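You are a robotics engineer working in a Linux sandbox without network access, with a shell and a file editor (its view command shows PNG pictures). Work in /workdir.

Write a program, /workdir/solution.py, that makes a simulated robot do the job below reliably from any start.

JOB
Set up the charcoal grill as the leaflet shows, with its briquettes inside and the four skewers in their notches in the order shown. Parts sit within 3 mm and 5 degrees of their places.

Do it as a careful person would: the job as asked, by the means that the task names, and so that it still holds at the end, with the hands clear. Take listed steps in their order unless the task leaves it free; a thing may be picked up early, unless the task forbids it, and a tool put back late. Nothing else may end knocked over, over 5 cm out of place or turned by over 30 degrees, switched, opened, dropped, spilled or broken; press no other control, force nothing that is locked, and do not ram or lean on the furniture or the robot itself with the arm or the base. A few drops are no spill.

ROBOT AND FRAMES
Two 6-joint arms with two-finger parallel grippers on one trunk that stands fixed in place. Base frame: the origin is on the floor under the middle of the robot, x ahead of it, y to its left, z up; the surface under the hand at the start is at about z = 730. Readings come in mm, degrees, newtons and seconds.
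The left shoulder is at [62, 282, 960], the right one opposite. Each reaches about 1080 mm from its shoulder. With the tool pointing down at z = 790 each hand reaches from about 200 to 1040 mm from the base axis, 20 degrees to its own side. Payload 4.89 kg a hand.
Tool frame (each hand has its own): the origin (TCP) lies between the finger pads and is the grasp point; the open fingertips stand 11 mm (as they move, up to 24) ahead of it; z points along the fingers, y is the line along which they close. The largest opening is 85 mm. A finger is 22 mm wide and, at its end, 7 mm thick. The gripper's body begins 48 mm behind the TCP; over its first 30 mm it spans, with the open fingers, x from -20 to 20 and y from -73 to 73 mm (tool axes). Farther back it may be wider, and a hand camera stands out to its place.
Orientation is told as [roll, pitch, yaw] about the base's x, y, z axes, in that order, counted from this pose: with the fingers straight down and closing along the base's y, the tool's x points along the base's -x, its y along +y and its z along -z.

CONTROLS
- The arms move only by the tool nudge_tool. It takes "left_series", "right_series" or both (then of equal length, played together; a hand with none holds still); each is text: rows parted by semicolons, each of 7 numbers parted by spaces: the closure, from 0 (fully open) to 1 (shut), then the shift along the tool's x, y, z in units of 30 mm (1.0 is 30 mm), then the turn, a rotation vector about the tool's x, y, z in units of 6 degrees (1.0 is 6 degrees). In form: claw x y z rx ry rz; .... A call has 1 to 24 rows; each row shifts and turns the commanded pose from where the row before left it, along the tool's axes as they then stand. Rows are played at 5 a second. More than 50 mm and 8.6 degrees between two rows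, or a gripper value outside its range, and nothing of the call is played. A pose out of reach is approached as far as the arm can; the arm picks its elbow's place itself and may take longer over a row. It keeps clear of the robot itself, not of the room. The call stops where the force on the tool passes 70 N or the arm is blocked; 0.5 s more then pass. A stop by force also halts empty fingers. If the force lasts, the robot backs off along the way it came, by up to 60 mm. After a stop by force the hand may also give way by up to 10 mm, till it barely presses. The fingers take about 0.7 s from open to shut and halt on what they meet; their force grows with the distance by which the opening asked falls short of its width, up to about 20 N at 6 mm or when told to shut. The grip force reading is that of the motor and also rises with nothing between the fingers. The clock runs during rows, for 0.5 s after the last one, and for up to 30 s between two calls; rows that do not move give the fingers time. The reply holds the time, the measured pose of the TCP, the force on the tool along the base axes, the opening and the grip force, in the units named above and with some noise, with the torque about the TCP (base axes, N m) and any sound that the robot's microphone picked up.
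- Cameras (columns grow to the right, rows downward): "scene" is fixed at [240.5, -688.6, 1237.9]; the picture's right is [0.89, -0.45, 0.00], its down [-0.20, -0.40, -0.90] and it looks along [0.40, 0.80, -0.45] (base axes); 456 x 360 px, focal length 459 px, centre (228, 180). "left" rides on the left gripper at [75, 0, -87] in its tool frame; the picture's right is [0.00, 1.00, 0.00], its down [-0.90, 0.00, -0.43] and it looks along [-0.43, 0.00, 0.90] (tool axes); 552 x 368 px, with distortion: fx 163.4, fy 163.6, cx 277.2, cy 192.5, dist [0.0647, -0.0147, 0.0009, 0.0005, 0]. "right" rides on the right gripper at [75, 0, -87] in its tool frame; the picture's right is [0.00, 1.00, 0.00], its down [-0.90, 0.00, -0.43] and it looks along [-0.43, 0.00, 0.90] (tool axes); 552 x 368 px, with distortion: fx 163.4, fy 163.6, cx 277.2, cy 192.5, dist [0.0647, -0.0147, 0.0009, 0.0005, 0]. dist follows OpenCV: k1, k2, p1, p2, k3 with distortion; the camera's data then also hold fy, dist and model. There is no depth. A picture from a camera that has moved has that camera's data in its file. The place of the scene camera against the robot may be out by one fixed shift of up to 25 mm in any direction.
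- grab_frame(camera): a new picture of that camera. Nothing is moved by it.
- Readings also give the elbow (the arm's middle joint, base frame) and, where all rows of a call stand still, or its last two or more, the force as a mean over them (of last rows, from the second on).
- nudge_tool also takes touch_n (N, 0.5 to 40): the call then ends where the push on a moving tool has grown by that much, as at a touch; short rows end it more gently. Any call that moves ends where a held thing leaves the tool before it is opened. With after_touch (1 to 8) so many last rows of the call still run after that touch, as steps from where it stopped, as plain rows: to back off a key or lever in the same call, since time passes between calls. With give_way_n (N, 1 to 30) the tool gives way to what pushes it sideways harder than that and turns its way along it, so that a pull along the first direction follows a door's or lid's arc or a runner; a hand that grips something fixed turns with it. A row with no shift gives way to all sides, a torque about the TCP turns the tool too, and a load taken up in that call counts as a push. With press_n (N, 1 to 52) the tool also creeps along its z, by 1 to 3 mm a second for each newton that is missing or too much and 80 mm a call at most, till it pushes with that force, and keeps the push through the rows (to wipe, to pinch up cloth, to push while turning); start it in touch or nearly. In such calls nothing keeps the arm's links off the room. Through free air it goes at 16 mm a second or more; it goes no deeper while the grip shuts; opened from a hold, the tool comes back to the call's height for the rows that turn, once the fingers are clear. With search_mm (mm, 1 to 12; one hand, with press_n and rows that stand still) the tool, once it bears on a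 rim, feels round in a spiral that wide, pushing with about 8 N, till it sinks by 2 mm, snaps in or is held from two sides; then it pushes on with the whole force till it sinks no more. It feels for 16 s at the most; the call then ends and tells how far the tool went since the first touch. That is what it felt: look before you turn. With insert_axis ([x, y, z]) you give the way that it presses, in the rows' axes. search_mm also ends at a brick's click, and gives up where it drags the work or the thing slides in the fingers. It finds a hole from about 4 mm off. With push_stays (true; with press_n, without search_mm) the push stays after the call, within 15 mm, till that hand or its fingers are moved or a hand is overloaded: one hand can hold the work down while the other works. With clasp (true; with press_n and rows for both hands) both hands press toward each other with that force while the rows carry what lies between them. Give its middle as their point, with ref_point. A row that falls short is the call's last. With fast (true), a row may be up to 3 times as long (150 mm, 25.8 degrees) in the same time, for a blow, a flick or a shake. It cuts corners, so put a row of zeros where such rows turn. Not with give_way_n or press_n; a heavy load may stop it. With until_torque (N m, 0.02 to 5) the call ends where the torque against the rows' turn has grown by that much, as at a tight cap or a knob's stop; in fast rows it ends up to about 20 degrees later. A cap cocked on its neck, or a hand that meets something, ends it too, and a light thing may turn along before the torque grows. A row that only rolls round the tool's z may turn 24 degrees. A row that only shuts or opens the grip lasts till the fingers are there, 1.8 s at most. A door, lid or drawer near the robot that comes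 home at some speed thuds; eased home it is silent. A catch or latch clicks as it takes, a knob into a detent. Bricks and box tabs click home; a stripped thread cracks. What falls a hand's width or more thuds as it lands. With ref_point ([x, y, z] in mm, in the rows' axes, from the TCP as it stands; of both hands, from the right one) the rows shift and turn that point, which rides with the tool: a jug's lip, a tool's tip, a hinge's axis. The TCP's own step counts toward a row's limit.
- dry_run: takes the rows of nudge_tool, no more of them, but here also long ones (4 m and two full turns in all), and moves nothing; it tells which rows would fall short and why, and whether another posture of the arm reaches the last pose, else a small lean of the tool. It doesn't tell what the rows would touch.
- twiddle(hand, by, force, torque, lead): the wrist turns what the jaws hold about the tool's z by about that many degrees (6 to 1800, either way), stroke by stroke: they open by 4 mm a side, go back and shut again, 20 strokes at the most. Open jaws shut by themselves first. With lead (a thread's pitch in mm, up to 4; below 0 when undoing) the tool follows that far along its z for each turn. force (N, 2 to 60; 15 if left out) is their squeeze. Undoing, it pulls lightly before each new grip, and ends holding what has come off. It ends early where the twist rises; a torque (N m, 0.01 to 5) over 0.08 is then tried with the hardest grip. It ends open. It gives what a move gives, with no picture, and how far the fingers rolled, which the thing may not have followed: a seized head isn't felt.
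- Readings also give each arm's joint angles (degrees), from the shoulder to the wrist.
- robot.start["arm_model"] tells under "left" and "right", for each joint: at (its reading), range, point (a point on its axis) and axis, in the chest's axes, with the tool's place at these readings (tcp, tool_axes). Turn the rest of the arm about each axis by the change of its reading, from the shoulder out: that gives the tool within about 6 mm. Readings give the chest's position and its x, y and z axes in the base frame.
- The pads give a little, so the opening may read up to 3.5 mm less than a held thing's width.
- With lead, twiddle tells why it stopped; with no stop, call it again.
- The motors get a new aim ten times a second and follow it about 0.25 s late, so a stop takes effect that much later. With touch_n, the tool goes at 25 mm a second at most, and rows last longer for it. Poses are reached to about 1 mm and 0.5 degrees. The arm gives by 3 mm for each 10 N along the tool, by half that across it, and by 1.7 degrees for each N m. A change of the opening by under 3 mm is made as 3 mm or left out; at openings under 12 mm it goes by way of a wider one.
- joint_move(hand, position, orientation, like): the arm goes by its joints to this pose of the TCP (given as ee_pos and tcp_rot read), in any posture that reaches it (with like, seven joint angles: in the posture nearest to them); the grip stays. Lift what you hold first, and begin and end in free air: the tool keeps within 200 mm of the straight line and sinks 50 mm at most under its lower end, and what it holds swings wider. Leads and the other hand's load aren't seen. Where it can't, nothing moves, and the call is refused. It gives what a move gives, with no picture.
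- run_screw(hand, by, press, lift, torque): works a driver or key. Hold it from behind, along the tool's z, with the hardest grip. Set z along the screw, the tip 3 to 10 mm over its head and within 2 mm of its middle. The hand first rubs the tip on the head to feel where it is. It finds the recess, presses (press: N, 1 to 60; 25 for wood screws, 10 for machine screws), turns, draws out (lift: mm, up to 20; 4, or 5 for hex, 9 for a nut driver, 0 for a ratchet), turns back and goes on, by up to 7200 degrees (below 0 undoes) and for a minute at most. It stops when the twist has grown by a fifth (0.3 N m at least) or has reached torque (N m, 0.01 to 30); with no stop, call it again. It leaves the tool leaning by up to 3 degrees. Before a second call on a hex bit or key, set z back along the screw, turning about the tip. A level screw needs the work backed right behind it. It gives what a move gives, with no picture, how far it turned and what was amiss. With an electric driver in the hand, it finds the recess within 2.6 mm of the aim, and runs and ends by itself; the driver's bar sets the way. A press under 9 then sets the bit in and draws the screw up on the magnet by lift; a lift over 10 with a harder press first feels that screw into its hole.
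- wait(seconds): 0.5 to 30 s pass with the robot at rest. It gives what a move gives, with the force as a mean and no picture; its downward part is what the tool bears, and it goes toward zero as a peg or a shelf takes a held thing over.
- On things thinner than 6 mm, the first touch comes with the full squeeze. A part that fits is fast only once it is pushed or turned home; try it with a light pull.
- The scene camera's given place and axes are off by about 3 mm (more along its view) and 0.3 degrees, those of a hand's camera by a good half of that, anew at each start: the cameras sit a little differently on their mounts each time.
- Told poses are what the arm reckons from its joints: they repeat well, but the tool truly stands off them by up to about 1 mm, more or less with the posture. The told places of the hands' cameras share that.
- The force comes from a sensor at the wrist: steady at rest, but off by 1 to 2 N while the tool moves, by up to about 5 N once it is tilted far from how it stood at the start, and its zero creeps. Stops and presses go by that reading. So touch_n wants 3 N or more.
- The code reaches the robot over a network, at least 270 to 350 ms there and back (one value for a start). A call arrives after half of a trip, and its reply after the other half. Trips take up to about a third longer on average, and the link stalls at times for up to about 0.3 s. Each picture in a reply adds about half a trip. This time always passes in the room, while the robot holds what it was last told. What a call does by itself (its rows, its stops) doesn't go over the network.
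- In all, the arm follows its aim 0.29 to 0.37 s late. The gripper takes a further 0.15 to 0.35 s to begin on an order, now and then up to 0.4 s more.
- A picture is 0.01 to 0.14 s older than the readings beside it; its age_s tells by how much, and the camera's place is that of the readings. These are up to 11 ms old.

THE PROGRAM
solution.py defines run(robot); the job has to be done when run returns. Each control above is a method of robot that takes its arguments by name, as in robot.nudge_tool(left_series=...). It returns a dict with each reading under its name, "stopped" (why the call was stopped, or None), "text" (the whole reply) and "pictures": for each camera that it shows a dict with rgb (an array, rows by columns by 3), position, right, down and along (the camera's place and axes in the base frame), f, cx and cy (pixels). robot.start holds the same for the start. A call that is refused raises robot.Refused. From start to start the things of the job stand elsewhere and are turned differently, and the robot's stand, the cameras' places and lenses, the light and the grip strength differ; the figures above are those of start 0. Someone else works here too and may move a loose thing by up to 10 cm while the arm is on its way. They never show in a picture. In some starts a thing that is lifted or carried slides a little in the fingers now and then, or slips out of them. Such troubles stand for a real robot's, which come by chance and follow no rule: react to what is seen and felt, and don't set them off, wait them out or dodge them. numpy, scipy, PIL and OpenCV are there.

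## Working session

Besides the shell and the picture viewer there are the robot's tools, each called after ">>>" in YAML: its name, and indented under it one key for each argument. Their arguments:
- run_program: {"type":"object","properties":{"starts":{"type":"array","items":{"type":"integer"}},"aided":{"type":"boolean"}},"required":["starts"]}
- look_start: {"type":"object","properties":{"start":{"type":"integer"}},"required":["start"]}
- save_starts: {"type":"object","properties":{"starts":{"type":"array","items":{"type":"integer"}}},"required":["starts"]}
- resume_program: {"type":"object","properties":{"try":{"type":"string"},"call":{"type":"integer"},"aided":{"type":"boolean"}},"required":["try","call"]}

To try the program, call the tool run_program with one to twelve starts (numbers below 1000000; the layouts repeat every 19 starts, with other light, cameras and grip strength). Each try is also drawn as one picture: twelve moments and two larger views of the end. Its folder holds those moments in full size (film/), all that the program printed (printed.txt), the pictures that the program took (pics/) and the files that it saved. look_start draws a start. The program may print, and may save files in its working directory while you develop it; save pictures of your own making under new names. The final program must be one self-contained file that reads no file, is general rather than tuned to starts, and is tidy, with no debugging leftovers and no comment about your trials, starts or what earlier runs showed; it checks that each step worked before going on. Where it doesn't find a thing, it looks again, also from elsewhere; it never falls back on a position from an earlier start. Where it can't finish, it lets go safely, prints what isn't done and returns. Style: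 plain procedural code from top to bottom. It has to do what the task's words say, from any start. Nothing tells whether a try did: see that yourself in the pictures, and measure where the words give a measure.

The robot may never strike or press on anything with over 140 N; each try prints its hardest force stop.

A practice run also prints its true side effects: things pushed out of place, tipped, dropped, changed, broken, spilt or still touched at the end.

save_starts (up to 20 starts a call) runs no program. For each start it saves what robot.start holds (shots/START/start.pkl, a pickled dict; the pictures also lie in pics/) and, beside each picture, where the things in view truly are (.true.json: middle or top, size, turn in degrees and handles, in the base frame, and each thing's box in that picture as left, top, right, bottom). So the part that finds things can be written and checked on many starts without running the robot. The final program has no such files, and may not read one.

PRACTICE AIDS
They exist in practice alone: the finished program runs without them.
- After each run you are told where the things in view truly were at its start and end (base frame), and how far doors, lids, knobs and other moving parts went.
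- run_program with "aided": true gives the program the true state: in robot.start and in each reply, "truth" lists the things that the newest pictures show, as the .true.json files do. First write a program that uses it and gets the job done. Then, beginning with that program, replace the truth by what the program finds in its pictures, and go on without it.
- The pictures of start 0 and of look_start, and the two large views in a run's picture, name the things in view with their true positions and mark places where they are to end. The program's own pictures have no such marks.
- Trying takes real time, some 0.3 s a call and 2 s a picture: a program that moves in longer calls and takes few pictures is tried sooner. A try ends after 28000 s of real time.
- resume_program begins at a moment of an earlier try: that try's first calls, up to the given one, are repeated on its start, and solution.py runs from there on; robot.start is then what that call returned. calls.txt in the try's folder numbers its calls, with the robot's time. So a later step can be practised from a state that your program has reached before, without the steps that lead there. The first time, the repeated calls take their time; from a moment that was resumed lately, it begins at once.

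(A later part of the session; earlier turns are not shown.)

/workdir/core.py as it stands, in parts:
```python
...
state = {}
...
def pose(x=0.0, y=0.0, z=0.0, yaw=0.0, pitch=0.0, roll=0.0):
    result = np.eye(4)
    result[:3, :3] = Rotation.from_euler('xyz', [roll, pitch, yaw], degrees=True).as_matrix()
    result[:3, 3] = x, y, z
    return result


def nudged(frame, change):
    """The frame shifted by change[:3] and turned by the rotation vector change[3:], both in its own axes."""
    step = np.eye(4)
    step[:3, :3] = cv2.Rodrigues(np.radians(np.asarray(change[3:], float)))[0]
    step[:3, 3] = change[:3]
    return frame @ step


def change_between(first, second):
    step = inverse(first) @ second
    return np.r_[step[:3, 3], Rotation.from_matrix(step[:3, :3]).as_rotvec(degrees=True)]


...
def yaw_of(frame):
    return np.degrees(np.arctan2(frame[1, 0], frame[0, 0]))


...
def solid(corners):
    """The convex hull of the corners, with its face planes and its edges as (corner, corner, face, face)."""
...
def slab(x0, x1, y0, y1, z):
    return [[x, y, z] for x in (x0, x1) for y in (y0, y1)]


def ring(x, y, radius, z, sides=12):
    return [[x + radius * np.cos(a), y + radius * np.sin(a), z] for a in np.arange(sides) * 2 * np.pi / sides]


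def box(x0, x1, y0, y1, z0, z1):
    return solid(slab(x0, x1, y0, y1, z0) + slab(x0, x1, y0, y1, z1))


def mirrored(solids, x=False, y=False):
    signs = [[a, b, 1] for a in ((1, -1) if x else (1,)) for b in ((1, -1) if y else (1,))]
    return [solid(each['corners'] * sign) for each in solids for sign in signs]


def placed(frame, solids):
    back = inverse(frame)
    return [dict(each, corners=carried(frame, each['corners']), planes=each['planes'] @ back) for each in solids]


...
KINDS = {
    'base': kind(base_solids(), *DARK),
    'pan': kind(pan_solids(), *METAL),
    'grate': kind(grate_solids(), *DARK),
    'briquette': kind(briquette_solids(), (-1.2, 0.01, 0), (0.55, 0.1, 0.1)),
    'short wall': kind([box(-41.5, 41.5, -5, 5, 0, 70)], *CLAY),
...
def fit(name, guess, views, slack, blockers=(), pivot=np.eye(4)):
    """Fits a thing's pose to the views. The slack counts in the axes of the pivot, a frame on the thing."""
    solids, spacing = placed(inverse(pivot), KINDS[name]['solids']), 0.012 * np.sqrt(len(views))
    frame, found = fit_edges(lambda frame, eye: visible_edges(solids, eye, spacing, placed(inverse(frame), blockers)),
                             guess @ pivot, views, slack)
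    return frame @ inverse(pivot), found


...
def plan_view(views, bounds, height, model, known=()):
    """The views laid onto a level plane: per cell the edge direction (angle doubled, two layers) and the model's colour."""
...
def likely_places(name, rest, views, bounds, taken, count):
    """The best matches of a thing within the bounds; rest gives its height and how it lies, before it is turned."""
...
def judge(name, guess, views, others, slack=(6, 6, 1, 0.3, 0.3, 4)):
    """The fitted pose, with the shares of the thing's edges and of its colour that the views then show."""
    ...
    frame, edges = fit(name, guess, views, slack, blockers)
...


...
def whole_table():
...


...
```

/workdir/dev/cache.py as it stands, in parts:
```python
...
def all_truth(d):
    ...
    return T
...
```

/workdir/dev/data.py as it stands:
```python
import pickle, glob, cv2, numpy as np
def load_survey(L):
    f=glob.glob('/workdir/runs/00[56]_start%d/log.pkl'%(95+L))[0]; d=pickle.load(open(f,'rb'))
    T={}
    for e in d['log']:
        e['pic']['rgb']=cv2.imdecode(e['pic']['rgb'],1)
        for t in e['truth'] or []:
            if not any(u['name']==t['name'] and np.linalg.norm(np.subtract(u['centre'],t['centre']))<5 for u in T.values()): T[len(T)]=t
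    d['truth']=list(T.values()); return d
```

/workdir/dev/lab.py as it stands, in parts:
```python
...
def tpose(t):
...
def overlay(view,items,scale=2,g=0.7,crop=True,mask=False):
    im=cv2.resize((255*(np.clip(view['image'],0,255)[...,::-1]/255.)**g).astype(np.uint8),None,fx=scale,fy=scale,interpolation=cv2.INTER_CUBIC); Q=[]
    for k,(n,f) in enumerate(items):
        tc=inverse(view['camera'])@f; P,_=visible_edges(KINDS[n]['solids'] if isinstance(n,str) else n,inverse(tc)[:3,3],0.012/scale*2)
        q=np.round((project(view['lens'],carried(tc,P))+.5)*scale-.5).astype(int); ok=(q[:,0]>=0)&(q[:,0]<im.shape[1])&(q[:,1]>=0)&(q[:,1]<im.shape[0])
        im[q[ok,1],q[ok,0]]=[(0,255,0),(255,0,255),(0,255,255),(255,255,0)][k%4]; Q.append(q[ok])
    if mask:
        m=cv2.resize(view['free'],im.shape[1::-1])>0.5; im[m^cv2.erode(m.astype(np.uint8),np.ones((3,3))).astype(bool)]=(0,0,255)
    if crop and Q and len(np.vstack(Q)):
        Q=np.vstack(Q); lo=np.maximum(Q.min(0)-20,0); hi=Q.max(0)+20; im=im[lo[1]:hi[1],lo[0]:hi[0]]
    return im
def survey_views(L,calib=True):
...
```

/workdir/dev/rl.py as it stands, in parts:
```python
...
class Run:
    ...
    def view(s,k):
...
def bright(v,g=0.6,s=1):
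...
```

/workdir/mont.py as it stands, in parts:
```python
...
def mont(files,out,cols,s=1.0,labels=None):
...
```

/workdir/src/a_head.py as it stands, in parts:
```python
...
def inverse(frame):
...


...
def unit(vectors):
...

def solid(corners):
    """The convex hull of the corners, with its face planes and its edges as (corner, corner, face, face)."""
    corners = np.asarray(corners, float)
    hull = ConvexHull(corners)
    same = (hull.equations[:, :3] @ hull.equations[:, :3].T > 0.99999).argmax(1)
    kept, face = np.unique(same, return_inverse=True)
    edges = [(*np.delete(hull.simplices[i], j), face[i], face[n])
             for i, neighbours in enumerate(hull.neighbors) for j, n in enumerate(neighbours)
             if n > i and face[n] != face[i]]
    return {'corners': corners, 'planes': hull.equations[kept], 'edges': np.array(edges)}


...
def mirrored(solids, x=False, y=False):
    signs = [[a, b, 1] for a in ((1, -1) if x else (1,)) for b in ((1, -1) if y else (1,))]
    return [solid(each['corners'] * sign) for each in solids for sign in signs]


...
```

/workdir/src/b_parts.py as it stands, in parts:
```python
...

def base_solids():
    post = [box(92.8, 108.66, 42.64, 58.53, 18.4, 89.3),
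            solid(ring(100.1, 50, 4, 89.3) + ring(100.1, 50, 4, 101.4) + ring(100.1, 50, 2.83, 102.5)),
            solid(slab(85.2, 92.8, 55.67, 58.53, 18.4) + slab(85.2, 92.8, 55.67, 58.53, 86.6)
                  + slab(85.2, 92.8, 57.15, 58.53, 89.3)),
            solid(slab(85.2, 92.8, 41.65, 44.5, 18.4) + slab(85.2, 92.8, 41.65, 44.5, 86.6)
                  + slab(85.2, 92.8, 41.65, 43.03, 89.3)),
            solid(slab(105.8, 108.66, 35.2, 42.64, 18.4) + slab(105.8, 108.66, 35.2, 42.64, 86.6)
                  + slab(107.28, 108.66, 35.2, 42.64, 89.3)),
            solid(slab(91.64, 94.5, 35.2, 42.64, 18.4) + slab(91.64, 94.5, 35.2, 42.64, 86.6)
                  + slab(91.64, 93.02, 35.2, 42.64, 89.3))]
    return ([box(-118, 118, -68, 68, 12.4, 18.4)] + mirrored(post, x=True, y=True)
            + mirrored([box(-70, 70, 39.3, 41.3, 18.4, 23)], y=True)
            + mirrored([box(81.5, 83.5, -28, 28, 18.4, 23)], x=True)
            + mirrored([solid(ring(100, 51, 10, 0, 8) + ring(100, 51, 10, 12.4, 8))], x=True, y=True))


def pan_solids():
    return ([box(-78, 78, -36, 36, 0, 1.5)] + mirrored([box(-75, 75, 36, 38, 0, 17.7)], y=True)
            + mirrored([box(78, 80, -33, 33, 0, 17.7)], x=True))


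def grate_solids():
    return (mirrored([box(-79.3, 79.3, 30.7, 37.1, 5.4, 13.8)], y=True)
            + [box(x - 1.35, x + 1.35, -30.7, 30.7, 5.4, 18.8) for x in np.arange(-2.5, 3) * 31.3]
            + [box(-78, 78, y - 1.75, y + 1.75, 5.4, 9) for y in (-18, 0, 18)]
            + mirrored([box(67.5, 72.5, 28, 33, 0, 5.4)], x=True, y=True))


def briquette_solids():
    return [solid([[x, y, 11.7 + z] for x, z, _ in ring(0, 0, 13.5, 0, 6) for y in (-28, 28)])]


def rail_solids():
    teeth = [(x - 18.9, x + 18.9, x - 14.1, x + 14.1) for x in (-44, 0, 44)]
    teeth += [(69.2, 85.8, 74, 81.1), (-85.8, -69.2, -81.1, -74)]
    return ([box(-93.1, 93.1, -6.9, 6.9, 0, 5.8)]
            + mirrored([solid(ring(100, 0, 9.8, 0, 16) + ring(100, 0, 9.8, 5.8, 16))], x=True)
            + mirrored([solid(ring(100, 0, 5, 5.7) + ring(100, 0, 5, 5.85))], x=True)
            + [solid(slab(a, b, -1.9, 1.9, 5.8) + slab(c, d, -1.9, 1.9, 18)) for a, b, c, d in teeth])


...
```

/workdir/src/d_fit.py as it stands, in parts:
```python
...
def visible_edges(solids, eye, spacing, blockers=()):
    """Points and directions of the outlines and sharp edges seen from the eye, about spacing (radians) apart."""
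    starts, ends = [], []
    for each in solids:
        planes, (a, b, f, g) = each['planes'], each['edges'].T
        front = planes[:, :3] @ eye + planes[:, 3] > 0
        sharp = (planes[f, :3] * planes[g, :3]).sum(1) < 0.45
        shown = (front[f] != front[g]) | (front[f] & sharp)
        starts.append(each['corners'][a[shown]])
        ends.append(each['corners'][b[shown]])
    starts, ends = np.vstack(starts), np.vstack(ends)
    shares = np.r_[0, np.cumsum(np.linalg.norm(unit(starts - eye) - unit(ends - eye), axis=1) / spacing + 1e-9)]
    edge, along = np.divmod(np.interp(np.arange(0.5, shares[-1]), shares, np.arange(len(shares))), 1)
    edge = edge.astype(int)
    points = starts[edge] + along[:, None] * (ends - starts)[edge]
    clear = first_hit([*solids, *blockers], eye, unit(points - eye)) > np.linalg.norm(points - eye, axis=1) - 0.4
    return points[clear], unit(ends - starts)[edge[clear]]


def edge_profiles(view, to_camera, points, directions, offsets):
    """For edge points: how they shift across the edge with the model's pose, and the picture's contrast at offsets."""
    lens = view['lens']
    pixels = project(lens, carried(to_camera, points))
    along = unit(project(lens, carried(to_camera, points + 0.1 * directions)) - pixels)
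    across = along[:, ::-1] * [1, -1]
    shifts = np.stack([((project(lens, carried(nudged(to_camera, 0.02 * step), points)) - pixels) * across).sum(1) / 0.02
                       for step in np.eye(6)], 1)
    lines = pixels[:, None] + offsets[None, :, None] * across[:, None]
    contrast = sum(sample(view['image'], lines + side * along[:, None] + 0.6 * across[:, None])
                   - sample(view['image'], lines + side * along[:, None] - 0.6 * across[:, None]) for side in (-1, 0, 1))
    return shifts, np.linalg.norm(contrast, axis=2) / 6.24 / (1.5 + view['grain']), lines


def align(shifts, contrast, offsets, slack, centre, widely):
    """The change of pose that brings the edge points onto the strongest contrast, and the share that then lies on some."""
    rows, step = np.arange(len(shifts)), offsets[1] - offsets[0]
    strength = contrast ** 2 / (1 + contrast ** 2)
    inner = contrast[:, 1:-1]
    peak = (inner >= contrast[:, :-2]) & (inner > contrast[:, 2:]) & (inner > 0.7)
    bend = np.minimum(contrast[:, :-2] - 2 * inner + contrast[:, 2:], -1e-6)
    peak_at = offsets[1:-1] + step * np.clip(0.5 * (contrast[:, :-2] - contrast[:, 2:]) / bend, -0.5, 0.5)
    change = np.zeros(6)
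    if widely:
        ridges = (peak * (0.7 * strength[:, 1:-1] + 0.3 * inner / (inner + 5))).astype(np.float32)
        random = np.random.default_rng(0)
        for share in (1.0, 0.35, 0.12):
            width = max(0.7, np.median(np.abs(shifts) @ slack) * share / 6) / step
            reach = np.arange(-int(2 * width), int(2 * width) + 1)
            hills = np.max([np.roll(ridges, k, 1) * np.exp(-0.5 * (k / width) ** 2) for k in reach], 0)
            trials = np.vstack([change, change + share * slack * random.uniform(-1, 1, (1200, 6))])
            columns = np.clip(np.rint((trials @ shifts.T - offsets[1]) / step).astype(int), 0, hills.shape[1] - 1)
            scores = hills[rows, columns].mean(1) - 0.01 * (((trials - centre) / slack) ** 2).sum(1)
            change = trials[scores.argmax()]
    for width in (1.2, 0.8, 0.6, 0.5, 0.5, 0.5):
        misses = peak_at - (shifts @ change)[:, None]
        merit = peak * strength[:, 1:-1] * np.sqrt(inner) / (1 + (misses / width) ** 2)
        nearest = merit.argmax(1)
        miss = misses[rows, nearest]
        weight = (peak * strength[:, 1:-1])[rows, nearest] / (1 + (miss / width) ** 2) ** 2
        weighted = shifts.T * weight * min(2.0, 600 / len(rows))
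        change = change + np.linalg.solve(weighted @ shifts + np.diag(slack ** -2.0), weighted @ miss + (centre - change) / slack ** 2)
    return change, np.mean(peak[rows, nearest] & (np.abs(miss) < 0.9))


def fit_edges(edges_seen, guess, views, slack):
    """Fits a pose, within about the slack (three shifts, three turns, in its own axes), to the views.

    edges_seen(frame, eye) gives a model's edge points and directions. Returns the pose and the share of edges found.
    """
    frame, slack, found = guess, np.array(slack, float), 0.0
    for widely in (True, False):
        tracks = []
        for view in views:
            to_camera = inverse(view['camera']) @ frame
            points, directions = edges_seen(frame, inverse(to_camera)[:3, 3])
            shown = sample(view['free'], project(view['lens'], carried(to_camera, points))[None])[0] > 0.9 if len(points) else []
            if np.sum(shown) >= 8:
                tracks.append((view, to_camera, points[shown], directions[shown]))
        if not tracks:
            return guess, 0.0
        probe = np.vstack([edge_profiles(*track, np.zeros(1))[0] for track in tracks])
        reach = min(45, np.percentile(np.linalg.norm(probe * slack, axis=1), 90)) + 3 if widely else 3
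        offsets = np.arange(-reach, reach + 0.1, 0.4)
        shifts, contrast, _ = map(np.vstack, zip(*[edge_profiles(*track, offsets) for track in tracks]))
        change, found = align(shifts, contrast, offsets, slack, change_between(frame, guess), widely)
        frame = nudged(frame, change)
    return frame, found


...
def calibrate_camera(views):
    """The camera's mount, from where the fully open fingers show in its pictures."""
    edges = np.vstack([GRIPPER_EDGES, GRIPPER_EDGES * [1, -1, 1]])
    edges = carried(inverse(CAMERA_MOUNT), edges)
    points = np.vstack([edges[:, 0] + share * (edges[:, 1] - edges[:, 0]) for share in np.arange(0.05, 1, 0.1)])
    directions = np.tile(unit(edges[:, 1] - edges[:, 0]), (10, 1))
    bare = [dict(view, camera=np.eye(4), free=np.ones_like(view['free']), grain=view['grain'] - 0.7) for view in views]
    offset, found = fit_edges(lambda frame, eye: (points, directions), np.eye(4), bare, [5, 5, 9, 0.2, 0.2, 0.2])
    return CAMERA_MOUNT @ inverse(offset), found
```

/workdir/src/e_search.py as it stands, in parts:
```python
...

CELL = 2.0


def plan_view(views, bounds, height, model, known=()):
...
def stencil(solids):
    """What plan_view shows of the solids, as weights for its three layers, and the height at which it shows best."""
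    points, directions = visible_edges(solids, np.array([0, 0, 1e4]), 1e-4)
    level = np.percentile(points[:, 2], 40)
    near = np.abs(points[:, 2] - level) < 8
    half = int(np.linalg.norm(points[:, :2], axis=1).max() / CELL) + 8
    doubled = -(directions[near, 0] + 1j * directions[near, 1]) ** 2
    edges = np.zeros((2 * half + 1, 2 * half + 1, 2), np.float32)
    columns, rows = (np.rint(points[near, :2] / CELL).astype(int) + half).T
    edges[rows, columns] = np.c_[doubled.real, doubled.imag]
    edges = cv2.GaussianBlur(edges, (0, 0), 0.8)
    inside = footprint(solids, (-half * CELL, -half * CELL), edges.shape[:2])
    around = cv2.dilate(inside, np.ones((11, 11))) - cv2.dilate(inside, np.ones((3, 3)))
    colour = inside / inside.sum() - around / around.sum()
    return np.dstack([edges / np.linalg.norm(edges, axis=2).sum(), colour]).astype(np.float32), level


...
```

View /workdir/tmp/a.png

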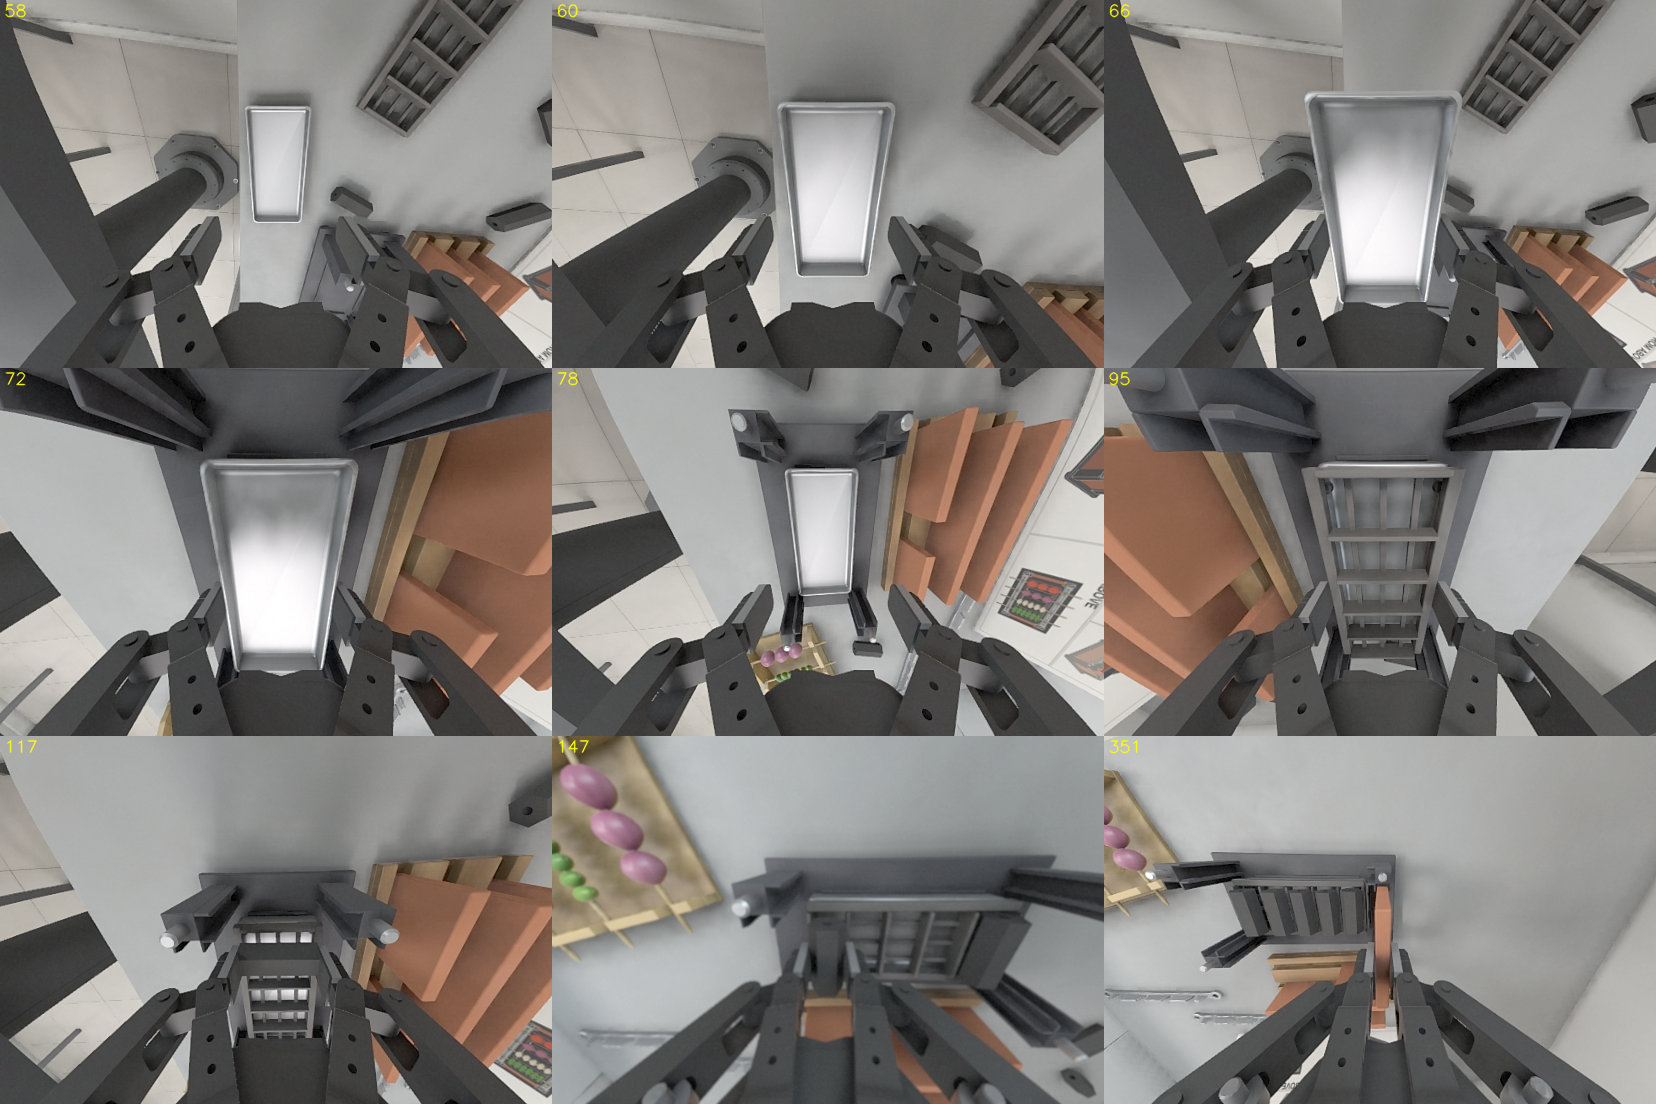

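```bash
cd /workdir && cat >> dev/rl.py <<'EOF'
def tr(v,name,near=None):
    T=[tpose(t)[1] for t in v['truth'] if NAMES.get(t['name'])==name]
    return min(T,key=lambda p:np.linalg.norm(p[:3,3]-(v['where'] if near is None else near)[:3,3]))
EOF
cat > t.py <<'EOF'
from dev.rl import *
R=Run('007_start0')
I=[]
for k in [58,60,66,78]:
    v=R.view(k); p=tr(v,'pan'); o=overlay(v,[('pan',p)],scale=4,g=1.0); I+=[o]
mont(I,'tmp/a.png',4,1.0)
EOF
python t.py
```

```text
(no output)
```

View /workdir/tmp/a.png

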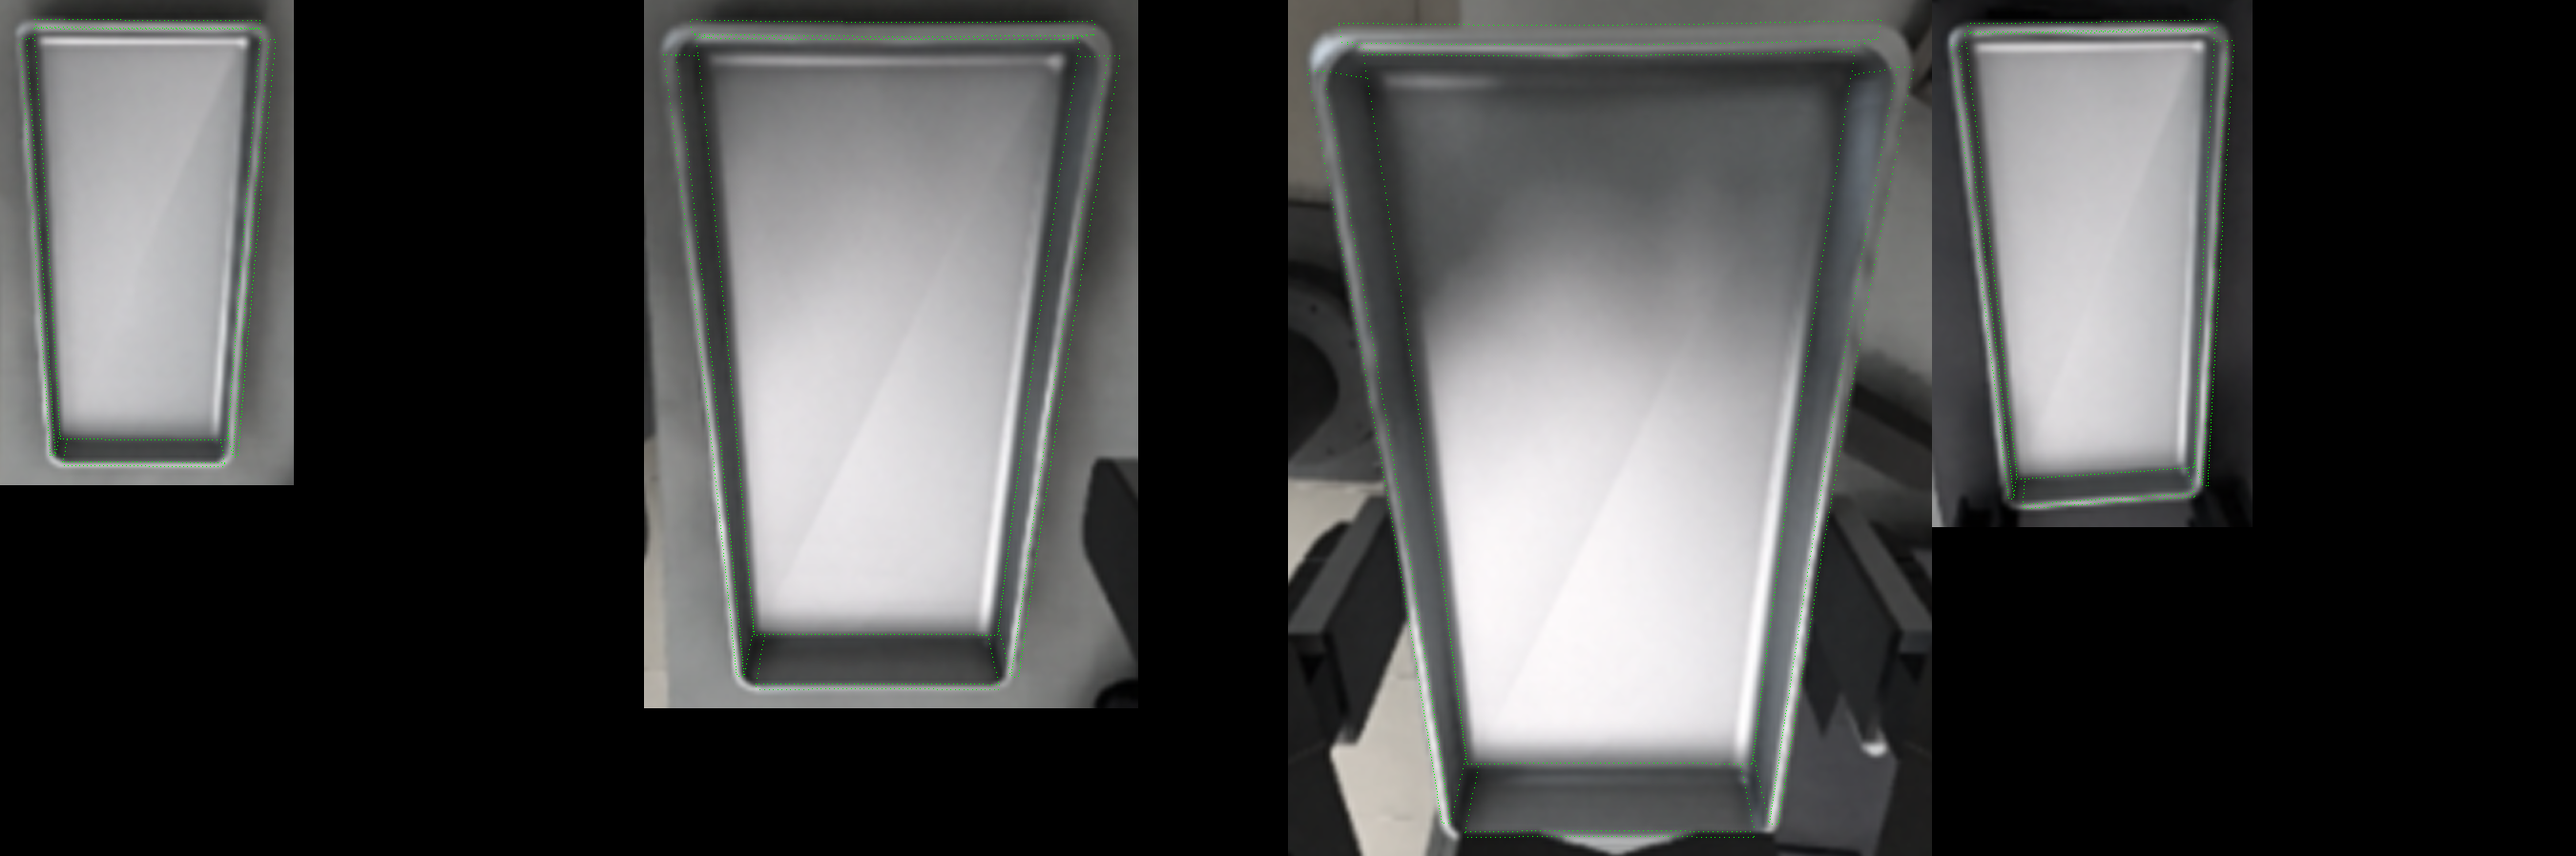

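```bash
cd /workdir && python - <<'EOF'
import re
s=open('src/b_parts.py').read()
a=s.index('def base_solids'); b=s.index('def briquette_solids')
s=s[:a]+'''def base_solids():
    def cheek(x0, x1, y0, y1, top):
        return solid(slab(x0, x1, y0, y1, 20) + slab(x0, x1, y0, y1, 87.5) + slab(*top, 90.3))

    post = [box(92.8, 108.66, 42.64, 58.53, 20, 90.3),
            solid(ring(100.1, 50, 4, 90.3) + ring(100.1, 50, 4, 102.1) + ring(100.1, 50, 2.83, 103.2)),
            cheek(85.2, 92.8, 55.67, 58.53, (85.2, 92.8, 57.15, 58.53)),
            cheek(85.2, 92.8, 41.65, 44.5, (85.2, 92.8, 41.65, 43.03)),
            cheek(105.8, 108.66, 35.2, 42.64, (107.28, 108.66, 35.2, 42.64)),
            cheek(91.64, 94.5, 35.2, 42.64, (91.64, 93.02, 35.2, 42.64))]
    return ([box(-118, 118, -68, 68, 14, 20)] + mirrored(post, x=True, y=True)
            + mirrored([box(-70, 70, 39.3, 41.3, 20, 24.6)], y=True)
            + mirrored([box(81.5, 83.5, -28, 28, 20, 24.6)], x=True)
            + mirrored([solid(ring(100, 51, 10, 0, 8) + ring(100, 51, 10, 14, 8))], x=True, y=True))


def pan_solids():
    rim = [(-1.1, 16.9), (-0.6, 17.9), (0.6, 17.9), (1.1, 16.9), (0, 15.8)]
    return ([box(-75.5, 75.5, -33.5, 33.5, 0, 2)]
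            + mirrored([solid([[x, 37 + y, z] for x in (-75, 75) for y, z in rim])], y=True)
            + mirrored([solid([[79 + x, y, z] for y in (-33, 33) for x, z in rim])], x=True))


def grate_solids():
    return (mirrored([box(-79.3, 79.3, 30.7, 37.1, 6.5, 14.9)], y=True)
            + [box(x - 1.35, x + 1.35, -30.7, 30.7, 6.5, 19.9) for x in np.arange(-2.5, 3) * 31.3]
            + [box(-78, 78, y - 1.75, y + 1.75, 6.5, 10.2) for y in (-18, 0, 18)]
            + mirrored([box(67.5, 72.5, 28, 33, 0, 6.5)], x=True, y=True))


'''+s[b:]
open('src/b_parts.py','w').write(s)
EOF
cat > dev/pancache.py <<'EOF'
from dev.cache import *
import pickle
for L in map(int,sys.argv[1:]):
    d=survey_views(L); V=[v for v in d['views'] if v['tag']=='survey']
    pickle.dump(dict(views=V,T=all_truth(d),F=d['F']+(50 if L==3 else 0),W=d['W']),open('/tmp/sv%d.pkl'%L,'wb'))
EOF
export OMP_NUM_THREADS=1 OPENBLAS_NUM_THREADS=1 PYTHONPATH=/workdir; (python dev/pancache.py 0 1 2 3 4 5 6 7 8 9 & python dev/pancache.py 10 11 12 13 14 15 16 17 18; wait); du -sh /tmp/sv0.pkl
cat > t.py <<'EOF'
from dev.rl import *
R=Run('007_start0')
rng=np.random.default_rng(0)
for k in [58,60,78]:
    v=R.view(k); p=tr(v,'pan')
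    for i in range(3):
        f,e=fit('pan',nudged(p,rng.uniform(-1,1,6)*[3,3,0,0,0,1]),[v],(6,6,1,.3,.3,4)); print(k,change_between(p,f),round(e,2))
V=[R.view(k) for k in R.looks[2:14]]
state['table']=(382,1096,-372,596)
p=tr(V[2],'rail',pose(823,-93,730))
for g,m in likely_places('rail',pose(z=730),V,whole_table(),[],8):
    f,e,c=judge('rail',g,V,[]); print(g[:2,3],yaw_of(g),round(m,2),f[:2,3],round(e,2),round(c,2))
print(judge('rail',p,V,[]))
mont([cv2.resize(bright(V[i],1.0)[:300,100:500],None,fx=1.5,fy=1.5) for i in (1,2,3,4)],'tmp/a.png',2)
EOF
python t.py
```

```text
Traceback (most recent call last):
Traceback (most recent call last):
  File "/workdir/dev/pancache.py", line 1, in <module>
    from dev.cache import *
  File "/workdir/dev/cache.py", line 1, in <module>
    from dev.lab import *
  File "/workdir/dev/lab.py", line 3, in <module>
    from data import *
  File "/workdir/dev/data.py", line 1, in <module>
    import pickle, glob, cv2, numpy as np
ModuleNotFoundError: No module named 'cv2'
  File "/workdir/dev/pancache.py", line 1, in <module>
    from dev.cache import *
  File "/workdir/dev/cache.py", line 1, in <module>
    from dev.lab import *
  File "/workdir/dev/lab.py", line 3, in <module>
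    from data import *
  File "/workdir/dev/data.py", line 1, in <module>
    import pickle, glob, cv2, numpy as np
ModuleNotFoundError: No module named 'cv2'
du: cannot access '/tmp/sv0.pkl': No such file or directory
Traceback (most recent call last):
  File "/workdir/t.py", line 1, in <module>
    from dev.rl import *
  File "/workdir/dev/rl.py", line 2, in <module>
    from dev.lab import *
  File "/workdir/dev/lab.py", line 3, in <module>
    from data import *
  File "/workdir/dev/data.py", line 1, in <module>
    import pickle, glob, cv2, numpy as np
ModuleNotFoundError: No module named 'cv2'
```

View /workdir/tmp/a.png

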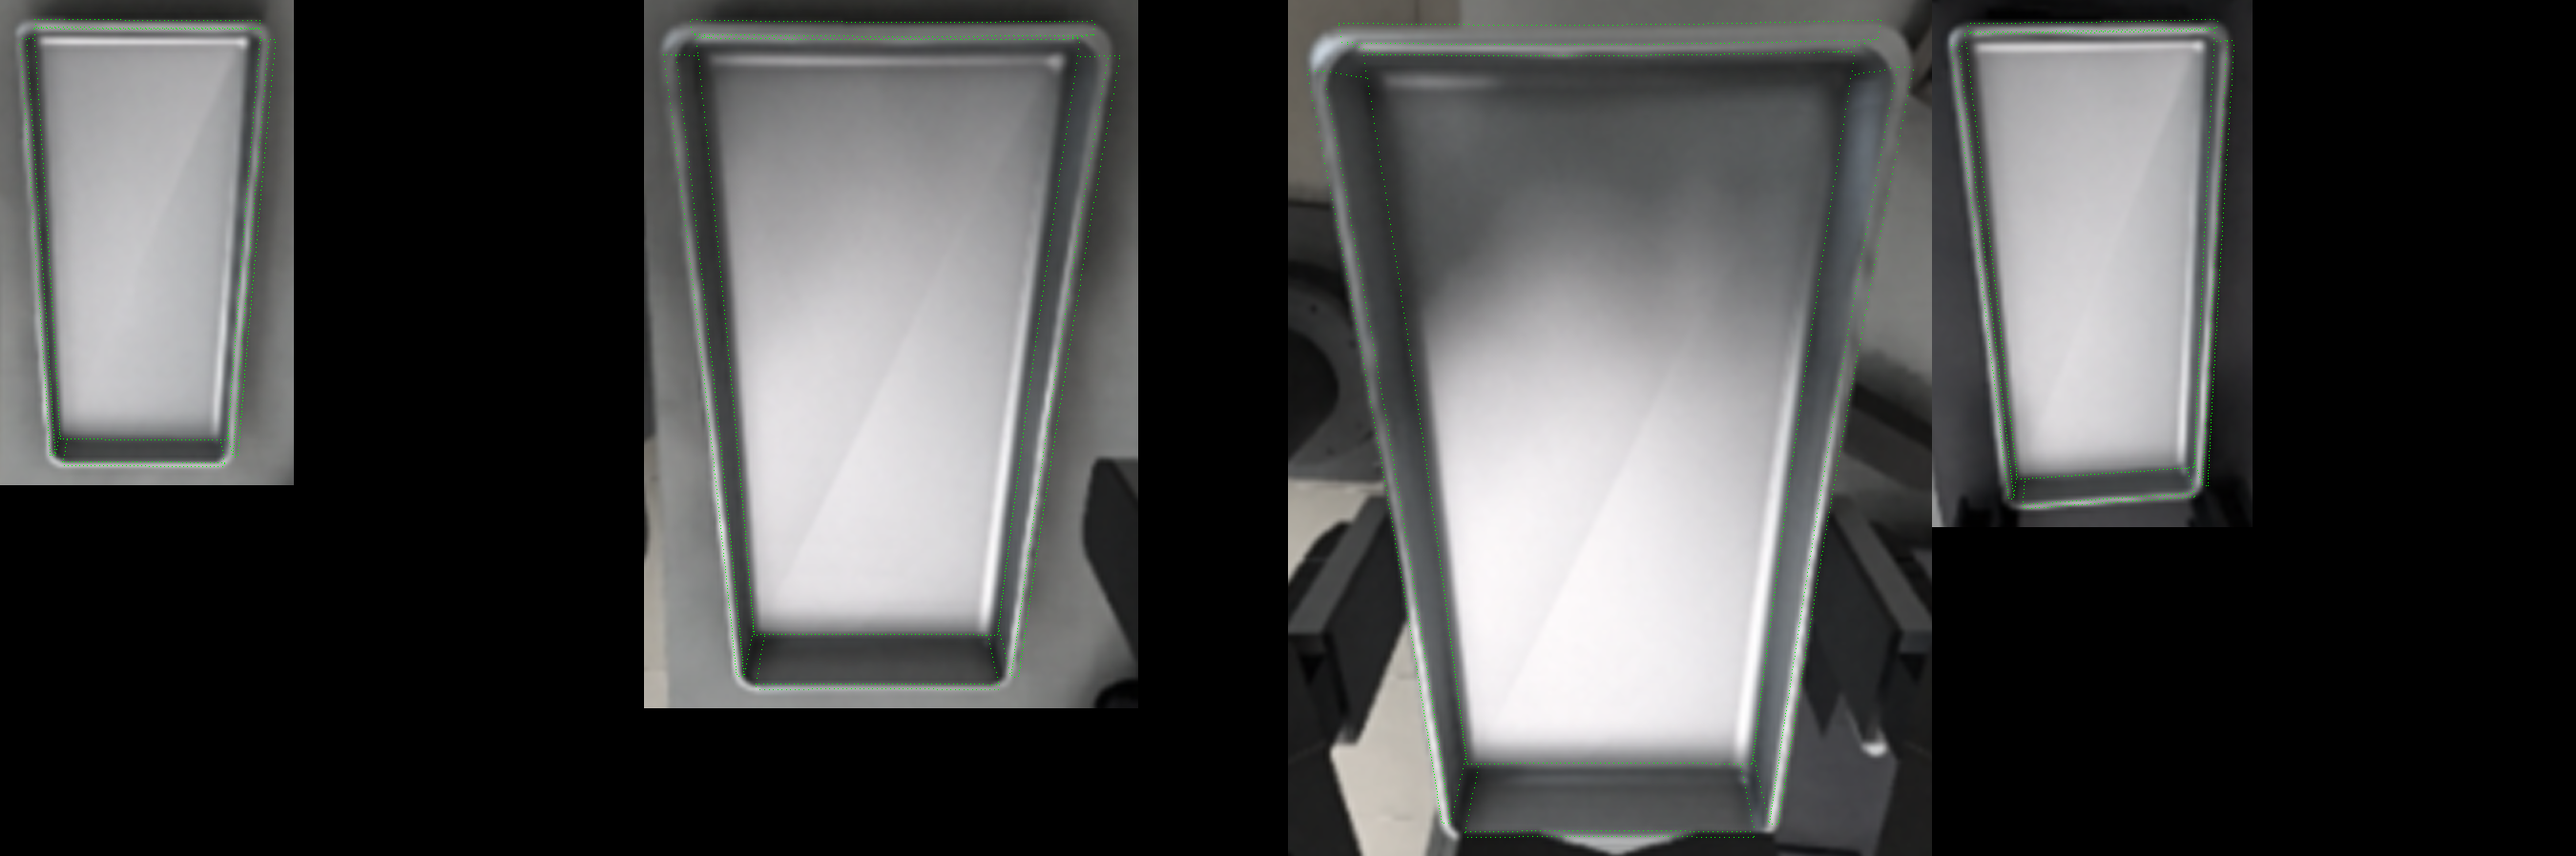

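```bash
cd /workdir && cat > env.sh <<'EOF'
export OMP_NUM_THREADS=1 OPENBLAS_NUM_THREADS=1 PYTHONPATH=$PYTHONPATH:/workdir
cd /workdir
EOF
. ./env.sh; (python dev/pancache.py 0 1 2 3 4 5 6 7 8 9 & python dev/pancache.py 10 11 12 13 14 15 16 17 18; wait); du -sh /tmp/sv0.pkl; python t.py
```

```text
80M	/tmp/sv0.pkl
58 [-0.63  1.57 -0.31 -0.13  0.14 -0.12] 0.96
58 [-0.59  1.58 -0.31 -0.13  0.13 -0.12] 0.96
58 [-0.54  1.58 -0.34 -0.13  0.12 -0.12] 0.95
60 [-2.89  1.01 -0.81 -0.05 -0.01 -0.15] 0.82
60 [-2.85  1.01 -0.77 -0.05 -0.02 -0.16] 0.82
60 [-2.86  1.01 -0.8  -0.06 -0.01 -0.15] 0.81
78 [-0.83  1.27 -0.48 -0.14  0.08 -0.42] 0.94
78 [-0.81  1.27 -0.46 -0.14  0.08 -0.43] 0.95
78 [-0.76  1.2  -0.27 -0.15  0.02 -0.54] 0.94
[775. 110.] -89.99999999999999 0.48 [776.83 108.77] 0.48 0.0
[775. 128.] -89.99999999999999 0.44 [769.48 128.61] 0.44 0.07
[789. 112.] -89.99999999999999 0.44 [790.67 110.94] 0.4 0.04
[775.  92.] -89.99999999999999 0.43 [776.87  91.96] 0.44 0.04
[677. 110.] -89.99999999999999 0.42 [677.69 108.56] 0.32 0.0
[733. 110.] -89.99999999999999 0.42 [734.52 109.81] 0.37 0.0
[789. 132.] -89.99999999999999 0.41 [790.52 137.77] 0.4 0.18
[775. 148.] -89.99999999999999 0.41 [776.69 144.93] 0.44 0.12
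(array([[ -0.12,   0.99,  -0.  , 823.16],
       [ -0.99,  -0.12,   0.  , -93.94],
       [  0.  ,   0.  ,   1.  , 730.51],
       [  0.  ,   0.  ,   0.  ,   1.  ]]), np.float64(0.7014028056112225), np.float64(0.9975017784470591))
```

```bash
cd /workdir && . ./env.sh && cat > t.py <<'EOF'
from dev.rl import *
R=Run('007_start0')
V=[R.view(k) for k in R.looks[2:14]]
state['table']=(382,1096,-372,596)
T=[tpose(t) for t in R.view(R.looks[3])['truth']]
things=[dict(name=n,pose=p) for n,p in [('leaflet',pose(873.8,82.6,730)),('base',pose(573.5,101.6,730,88)),('tray',pose(503.2,-200.3,730.7,-77.2)),('full rack',pose(724.7,109.2,730,-90)),('rail',pose(747.6,-231.7,730.6,86)),('briquette',pose(647,-149,730,73))]]
taken=[placed(t['pose'],[KINDS[t['name']]['hull']])[0] for t in things]
for g,m in likely_places('rail',pose(z=730),V,whole_table(),taken,10):
    f,e,c=judge('rail',g,V,things); print(g[:2,3],yaw_of(g),round(m,2),f[:2,3],round(e,2),round(c,2))
Ly=plan_view(V,(600,1000,-372,100),735.8,KINDS['rail'],taken)
im=np.dstack([128+127*Ly[...,0],128+127*Ly[...,1],np.full(Ly.shape[:2],128)]).astype(np.uint8)
mont([cv2.resize(bright(V[2],1.0)[60:300,130:430],None,fx=2,fy=2),cv2.resize(im,None,fx=2,fy=2)],'tmp/a.png',2)
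EOF
python t.py
```

```text
[479. 312.] -84.0 0.35 [475.   311.08] 0.53 0.98
[549. 468.] 66.0 0.32 [551.14 468.  ] 0.42 0.94
[483. 276.] -84.0 0.3 [478.07 276.07] 0.46 0.99
[399. 286.] 87.0 0.29 [396.1  286.43] 0.39 1.0
[ 583. -192.] -78.0 0.29 [ 583.63 -188.56] 0.41 0.74
[397. 304.] -89.99999999999999 0.28 [394.74 302.64] 0.58 1.0
[621. 440.] 66.0 0.28 [621.06 444.22] 0.43 0.95
[ 581. -172.] -78.0 0.27 [ 580.37 -173.48] 0.42 0.76
[ 589. -212.] -78.0 0.27 [ 588.12 -209.65] 0.43 0.74
[823. -94.] 84.0 0.26 [823.34 -93.99] 0.72 1.0
```

View /workdir/tmp/a.png

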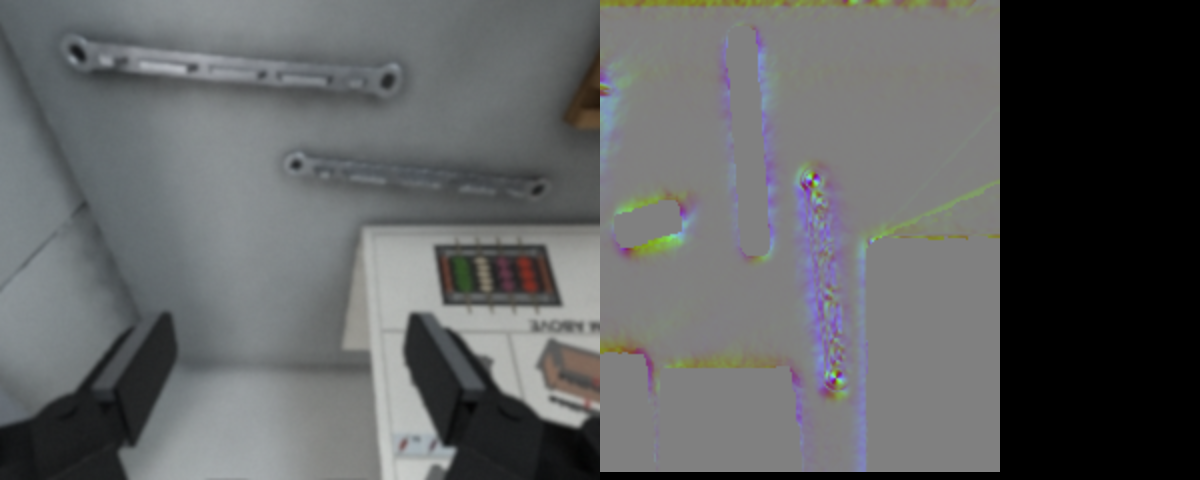

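```bash
cd /workdir && . ./env.sh && python - <<'EOF'
def sub(f,*pairs):
    s=open(f).read()
    for a,b in pairs:
        assert s.count(a)==1,(f,a,s.count(a)); s=s.replace(a,b)
    open(f,'w').write(s)
open('dev/sub.py','w').write('''def sub(f,*pairs):
    f='/workdir/'+f; s=open(f).read()
    for a,b in pairs:
        assert s.count(a)==1,(f,a,s.count(a)); s=s.replace(a,b)
    open(f,'w').write(s)
''')
sub('src/a_head.py',
('''def solid(corners):
    """The convex hull of the corners, with its face planes and its edges as (corner, corner, face, face)."""''',
'''def solid(corners, shade=0):
    """The convex hull of the corners, with its face planes and its edges as (corner, corner, face, face).

    The shade is 1 if it always shows brighter than what lies round it, and -1 if darker.
    """'''),
("'edges': np.array(edges)}","'edges': np.array(edges), 'shade': shade}"),
("solid(each['corners'] * sign)","solid(each['corners'] * sign, each['shade'])"))
sub('src/b_parts.py',
("[box(-75.5, 75.5, -33.5, 33.5, 0, 2)]","[solid(slab(-75.5, 75.5, -33.5, 33.5, 1.9) + slab(-75, 75, -33, 33, 0), 1)]"),
("for y, z in rim])]","for y, z in rim], 1)]"),("for x, z in rim])]","for x, z in rim], 1)]"),
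("ring(100, 0, 5, 5.85))]","ring(100, 0, 5, 5.85), -1)]"))
sub('src/d_fit.py',
('''    """Points and directions of the outlines and sharp edges seen from the eye, about spacing (radians) apart."""
    starts, ends = [], []''','''    """Points of the outlines and sharp edges seen from the eye, about spacing (radians) apart.

    With them come their directions, and on which side they are brighter where that is known.
    """
    starts, ends, shades = [], [], []'''),
('''        starts.append(each['corners'][a[shown]])
        ends.append(each['corners'][b[shown]])
''','''        starts.append(each['corners'][a[shown]])
        ends.append(each['corners'][b[shown]])
        shades.append(each['shade'] * np.sign(np.cross(ends[-1] - eye, starts[-1] - eye) @ (each['corners'].mean(0) - eye)))
'''),
("return points[clear], unit(ends - starts)[edge[clear]]","return points[clear], unit(ends - starts)[edge[clear]], np.concatenate(shades)[edge[clear]]"),
("def edge_profiles(view, to_camera, points, directions, offsets):","def edge_profiles(view, to_camera, points, directions, shades, offsets):"),
('''    return shifts, np.linalg.norm(contrast, axis=2) / 6.24 / (1.5 + view['grain']), lines
''','''    expected = contrast.sum(2) * shades[:, None] >= 0
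    return shifts, expected * np.linalg.norm(contrast, axis=2) / 6.24 / (1.5 + view['grain'])
'''),
('''    change = np.zeros(6)
    if widely:''','''    scaled = shifts * slack
    leverage = (scaled @ inverse(scaled.T @ scaled + 0.02 * len(rows) * np.eye(6)) * scaled).sum(1)
    importance = 0.4 / len(rows) + 0.6 * leverage / leverage.sum()
    change = np.zeros(6)
    if widely:'''),
("scores = hills[rows, columns].mean(1) -","scores = hills[rows, columns] @ importance -"),
("return change, np.mean(peak[rows, nearest] & (np.abs(miss) < 0.9))","return change, importance @ (peak[rows, nearest] & (np.abs(miss) < 0.9))"),
("gives a model's edge points and directions.","gives what visible_edges does."),
("            points, directions = edges_seen(","            points, directions, shades = edges_seen("),
("points[shown], directions[shown]))","points[shown], directions[shown], shades[shown]))"),
("shifts, contrast, _ = map(","shifts, contrast = map("),
("lambda frame, eye: (points, directions), np.eye(4), bare, [5, 5, 9, 0.2, 0.2, 0.2])","lambda frame, eye: (points, directions, np.zeros(len(points))), np.eye(4), bare,\n                              [5, 5, 9, 0.2, 0.2, 0.2])"))
sub('src/e_search.py',
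("    points, directions = visible_edges(","    points, directions, _ = visible_edges("),
('''    edges = np.zeros((2 * half''','''    doubled /= np.sqrt(np.exp(6 * (np.outer(doubled, doubled.conj()).real - 1)).sum(1)) ** BAL
    edges = np.zeros((2 * half'''),
("CELL = 2.0\n","CELL = 2.0\nBAL = 1.5\n"))
sub('dev/lab.py',("P,_=visible_edges","P,_,_=visible_edges"))
EOF
cat > t.py <<'EOF'
from dev.rl import *
R=Run('007_start0')
rng=np.random.default_rng(0)
for k in [58,60,66,68,72,78]:
    v=R.view(k); p=tr(v,'pan')
    f,e=fit('pan',nudged(p,rng.uniform(-1,1,6)*[3,3,0,0,0,1]),[v],(6,6,1,.3,.3,4)); print(k,change_between(p,f),round(e,2))
V=[R.view(k) for k in R.looks[2:14]]
state['table']=(382,1096,-372,596)
things=[dict(name=n,pose=p) for n,p in [('leaflet',pose(873.8,82.6,730)),('base',pose(573.5,101.6,730,88)),('tray',pose(503.2,-200.3,730.7,-77.2)),('full rack',pose(724.7,109.2,730,-90)),('briquette',pose(647,-149,730,73))]]
taken=[placed(t['pose'],[KINDS[t['name']]['hull']])[0] for t in things]
import dev.lab
for B in (1,1.5,2):
  dev.lab.BAL=B
  for g,m in likely_places('rail',pose(z=730),V,whole_table(),taken,5):
    f,e,c=judge('rail',g,V,things); print(B,g[:2,3],round(yaw_of(g)),round(m,2),f[:2,3],round(e,2),round(c,2))
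EOF
python t.py
```

```text
58 [-0.7   1.62 -0.38 -0.14  0.16 -0.12] 0.93
60 [-1.53  1.02 -0.42 -0.03  0.3  -0.12] 0.73
66 [-0.34  0.04  0.15 -0.03 -0.06 -0.07] 0.63
68 [ 0.52 -1.83  0.96 -0.04  0.17  0.76] 0.39
72 [-0.06  0.92  1.   -0.08  0.16  0.25] 0.47
78 [-0.85  1.36 -0.61 -0.12  0.14 -0.42] 0.91
1 [ 747. -232.] 87 0.34 [ 747.61 -231.68] 0.72 1.0
1 [479. 312.] -84 0.28 [474.91 311.08] 0.43 0.98
1 [823. -94.] 84 0.27 [823.35 -93.98] 0.72 1.0
1 [401. 286.] 87 0.27 [400.01 288.33] 0.37 1.0
1 [549. 468.] 66 0.27 [550.96 467.45] 0.35 0.94
1.5 [ 747. -232.] 87 0.3 [ 747.61 -231.68] 0.72 1.0
1.5 [549. 468.] 66 0.28 [550.96 467.45] 0.35 0.94
1.5 [401. 304.] -87 0.28 [399.28 304.69] 0.4 1.0
1.5 [401. 286.] 87 0.28 [400.01 288.33] 0.37 1.0
1.5 [479. 316.] -84 0.27 [474.83 311.64] 0.46 0.98
2 [401. 304.] -87 0.36 [399.28 304.69] 0.4 1.0
2 [399. 324.] -84 0.35 [398.57 325.12] 0.38 1.0
2 [547. 464.] 69 0.35 [549.92 468.25] 0.31 0.94
2 [621. 436.] 69 0.34 [618.76 438.52] 0.36 0.95
2 [401. 286.] -90 0.33 [400.72 285.34] 0.39 1.0
```

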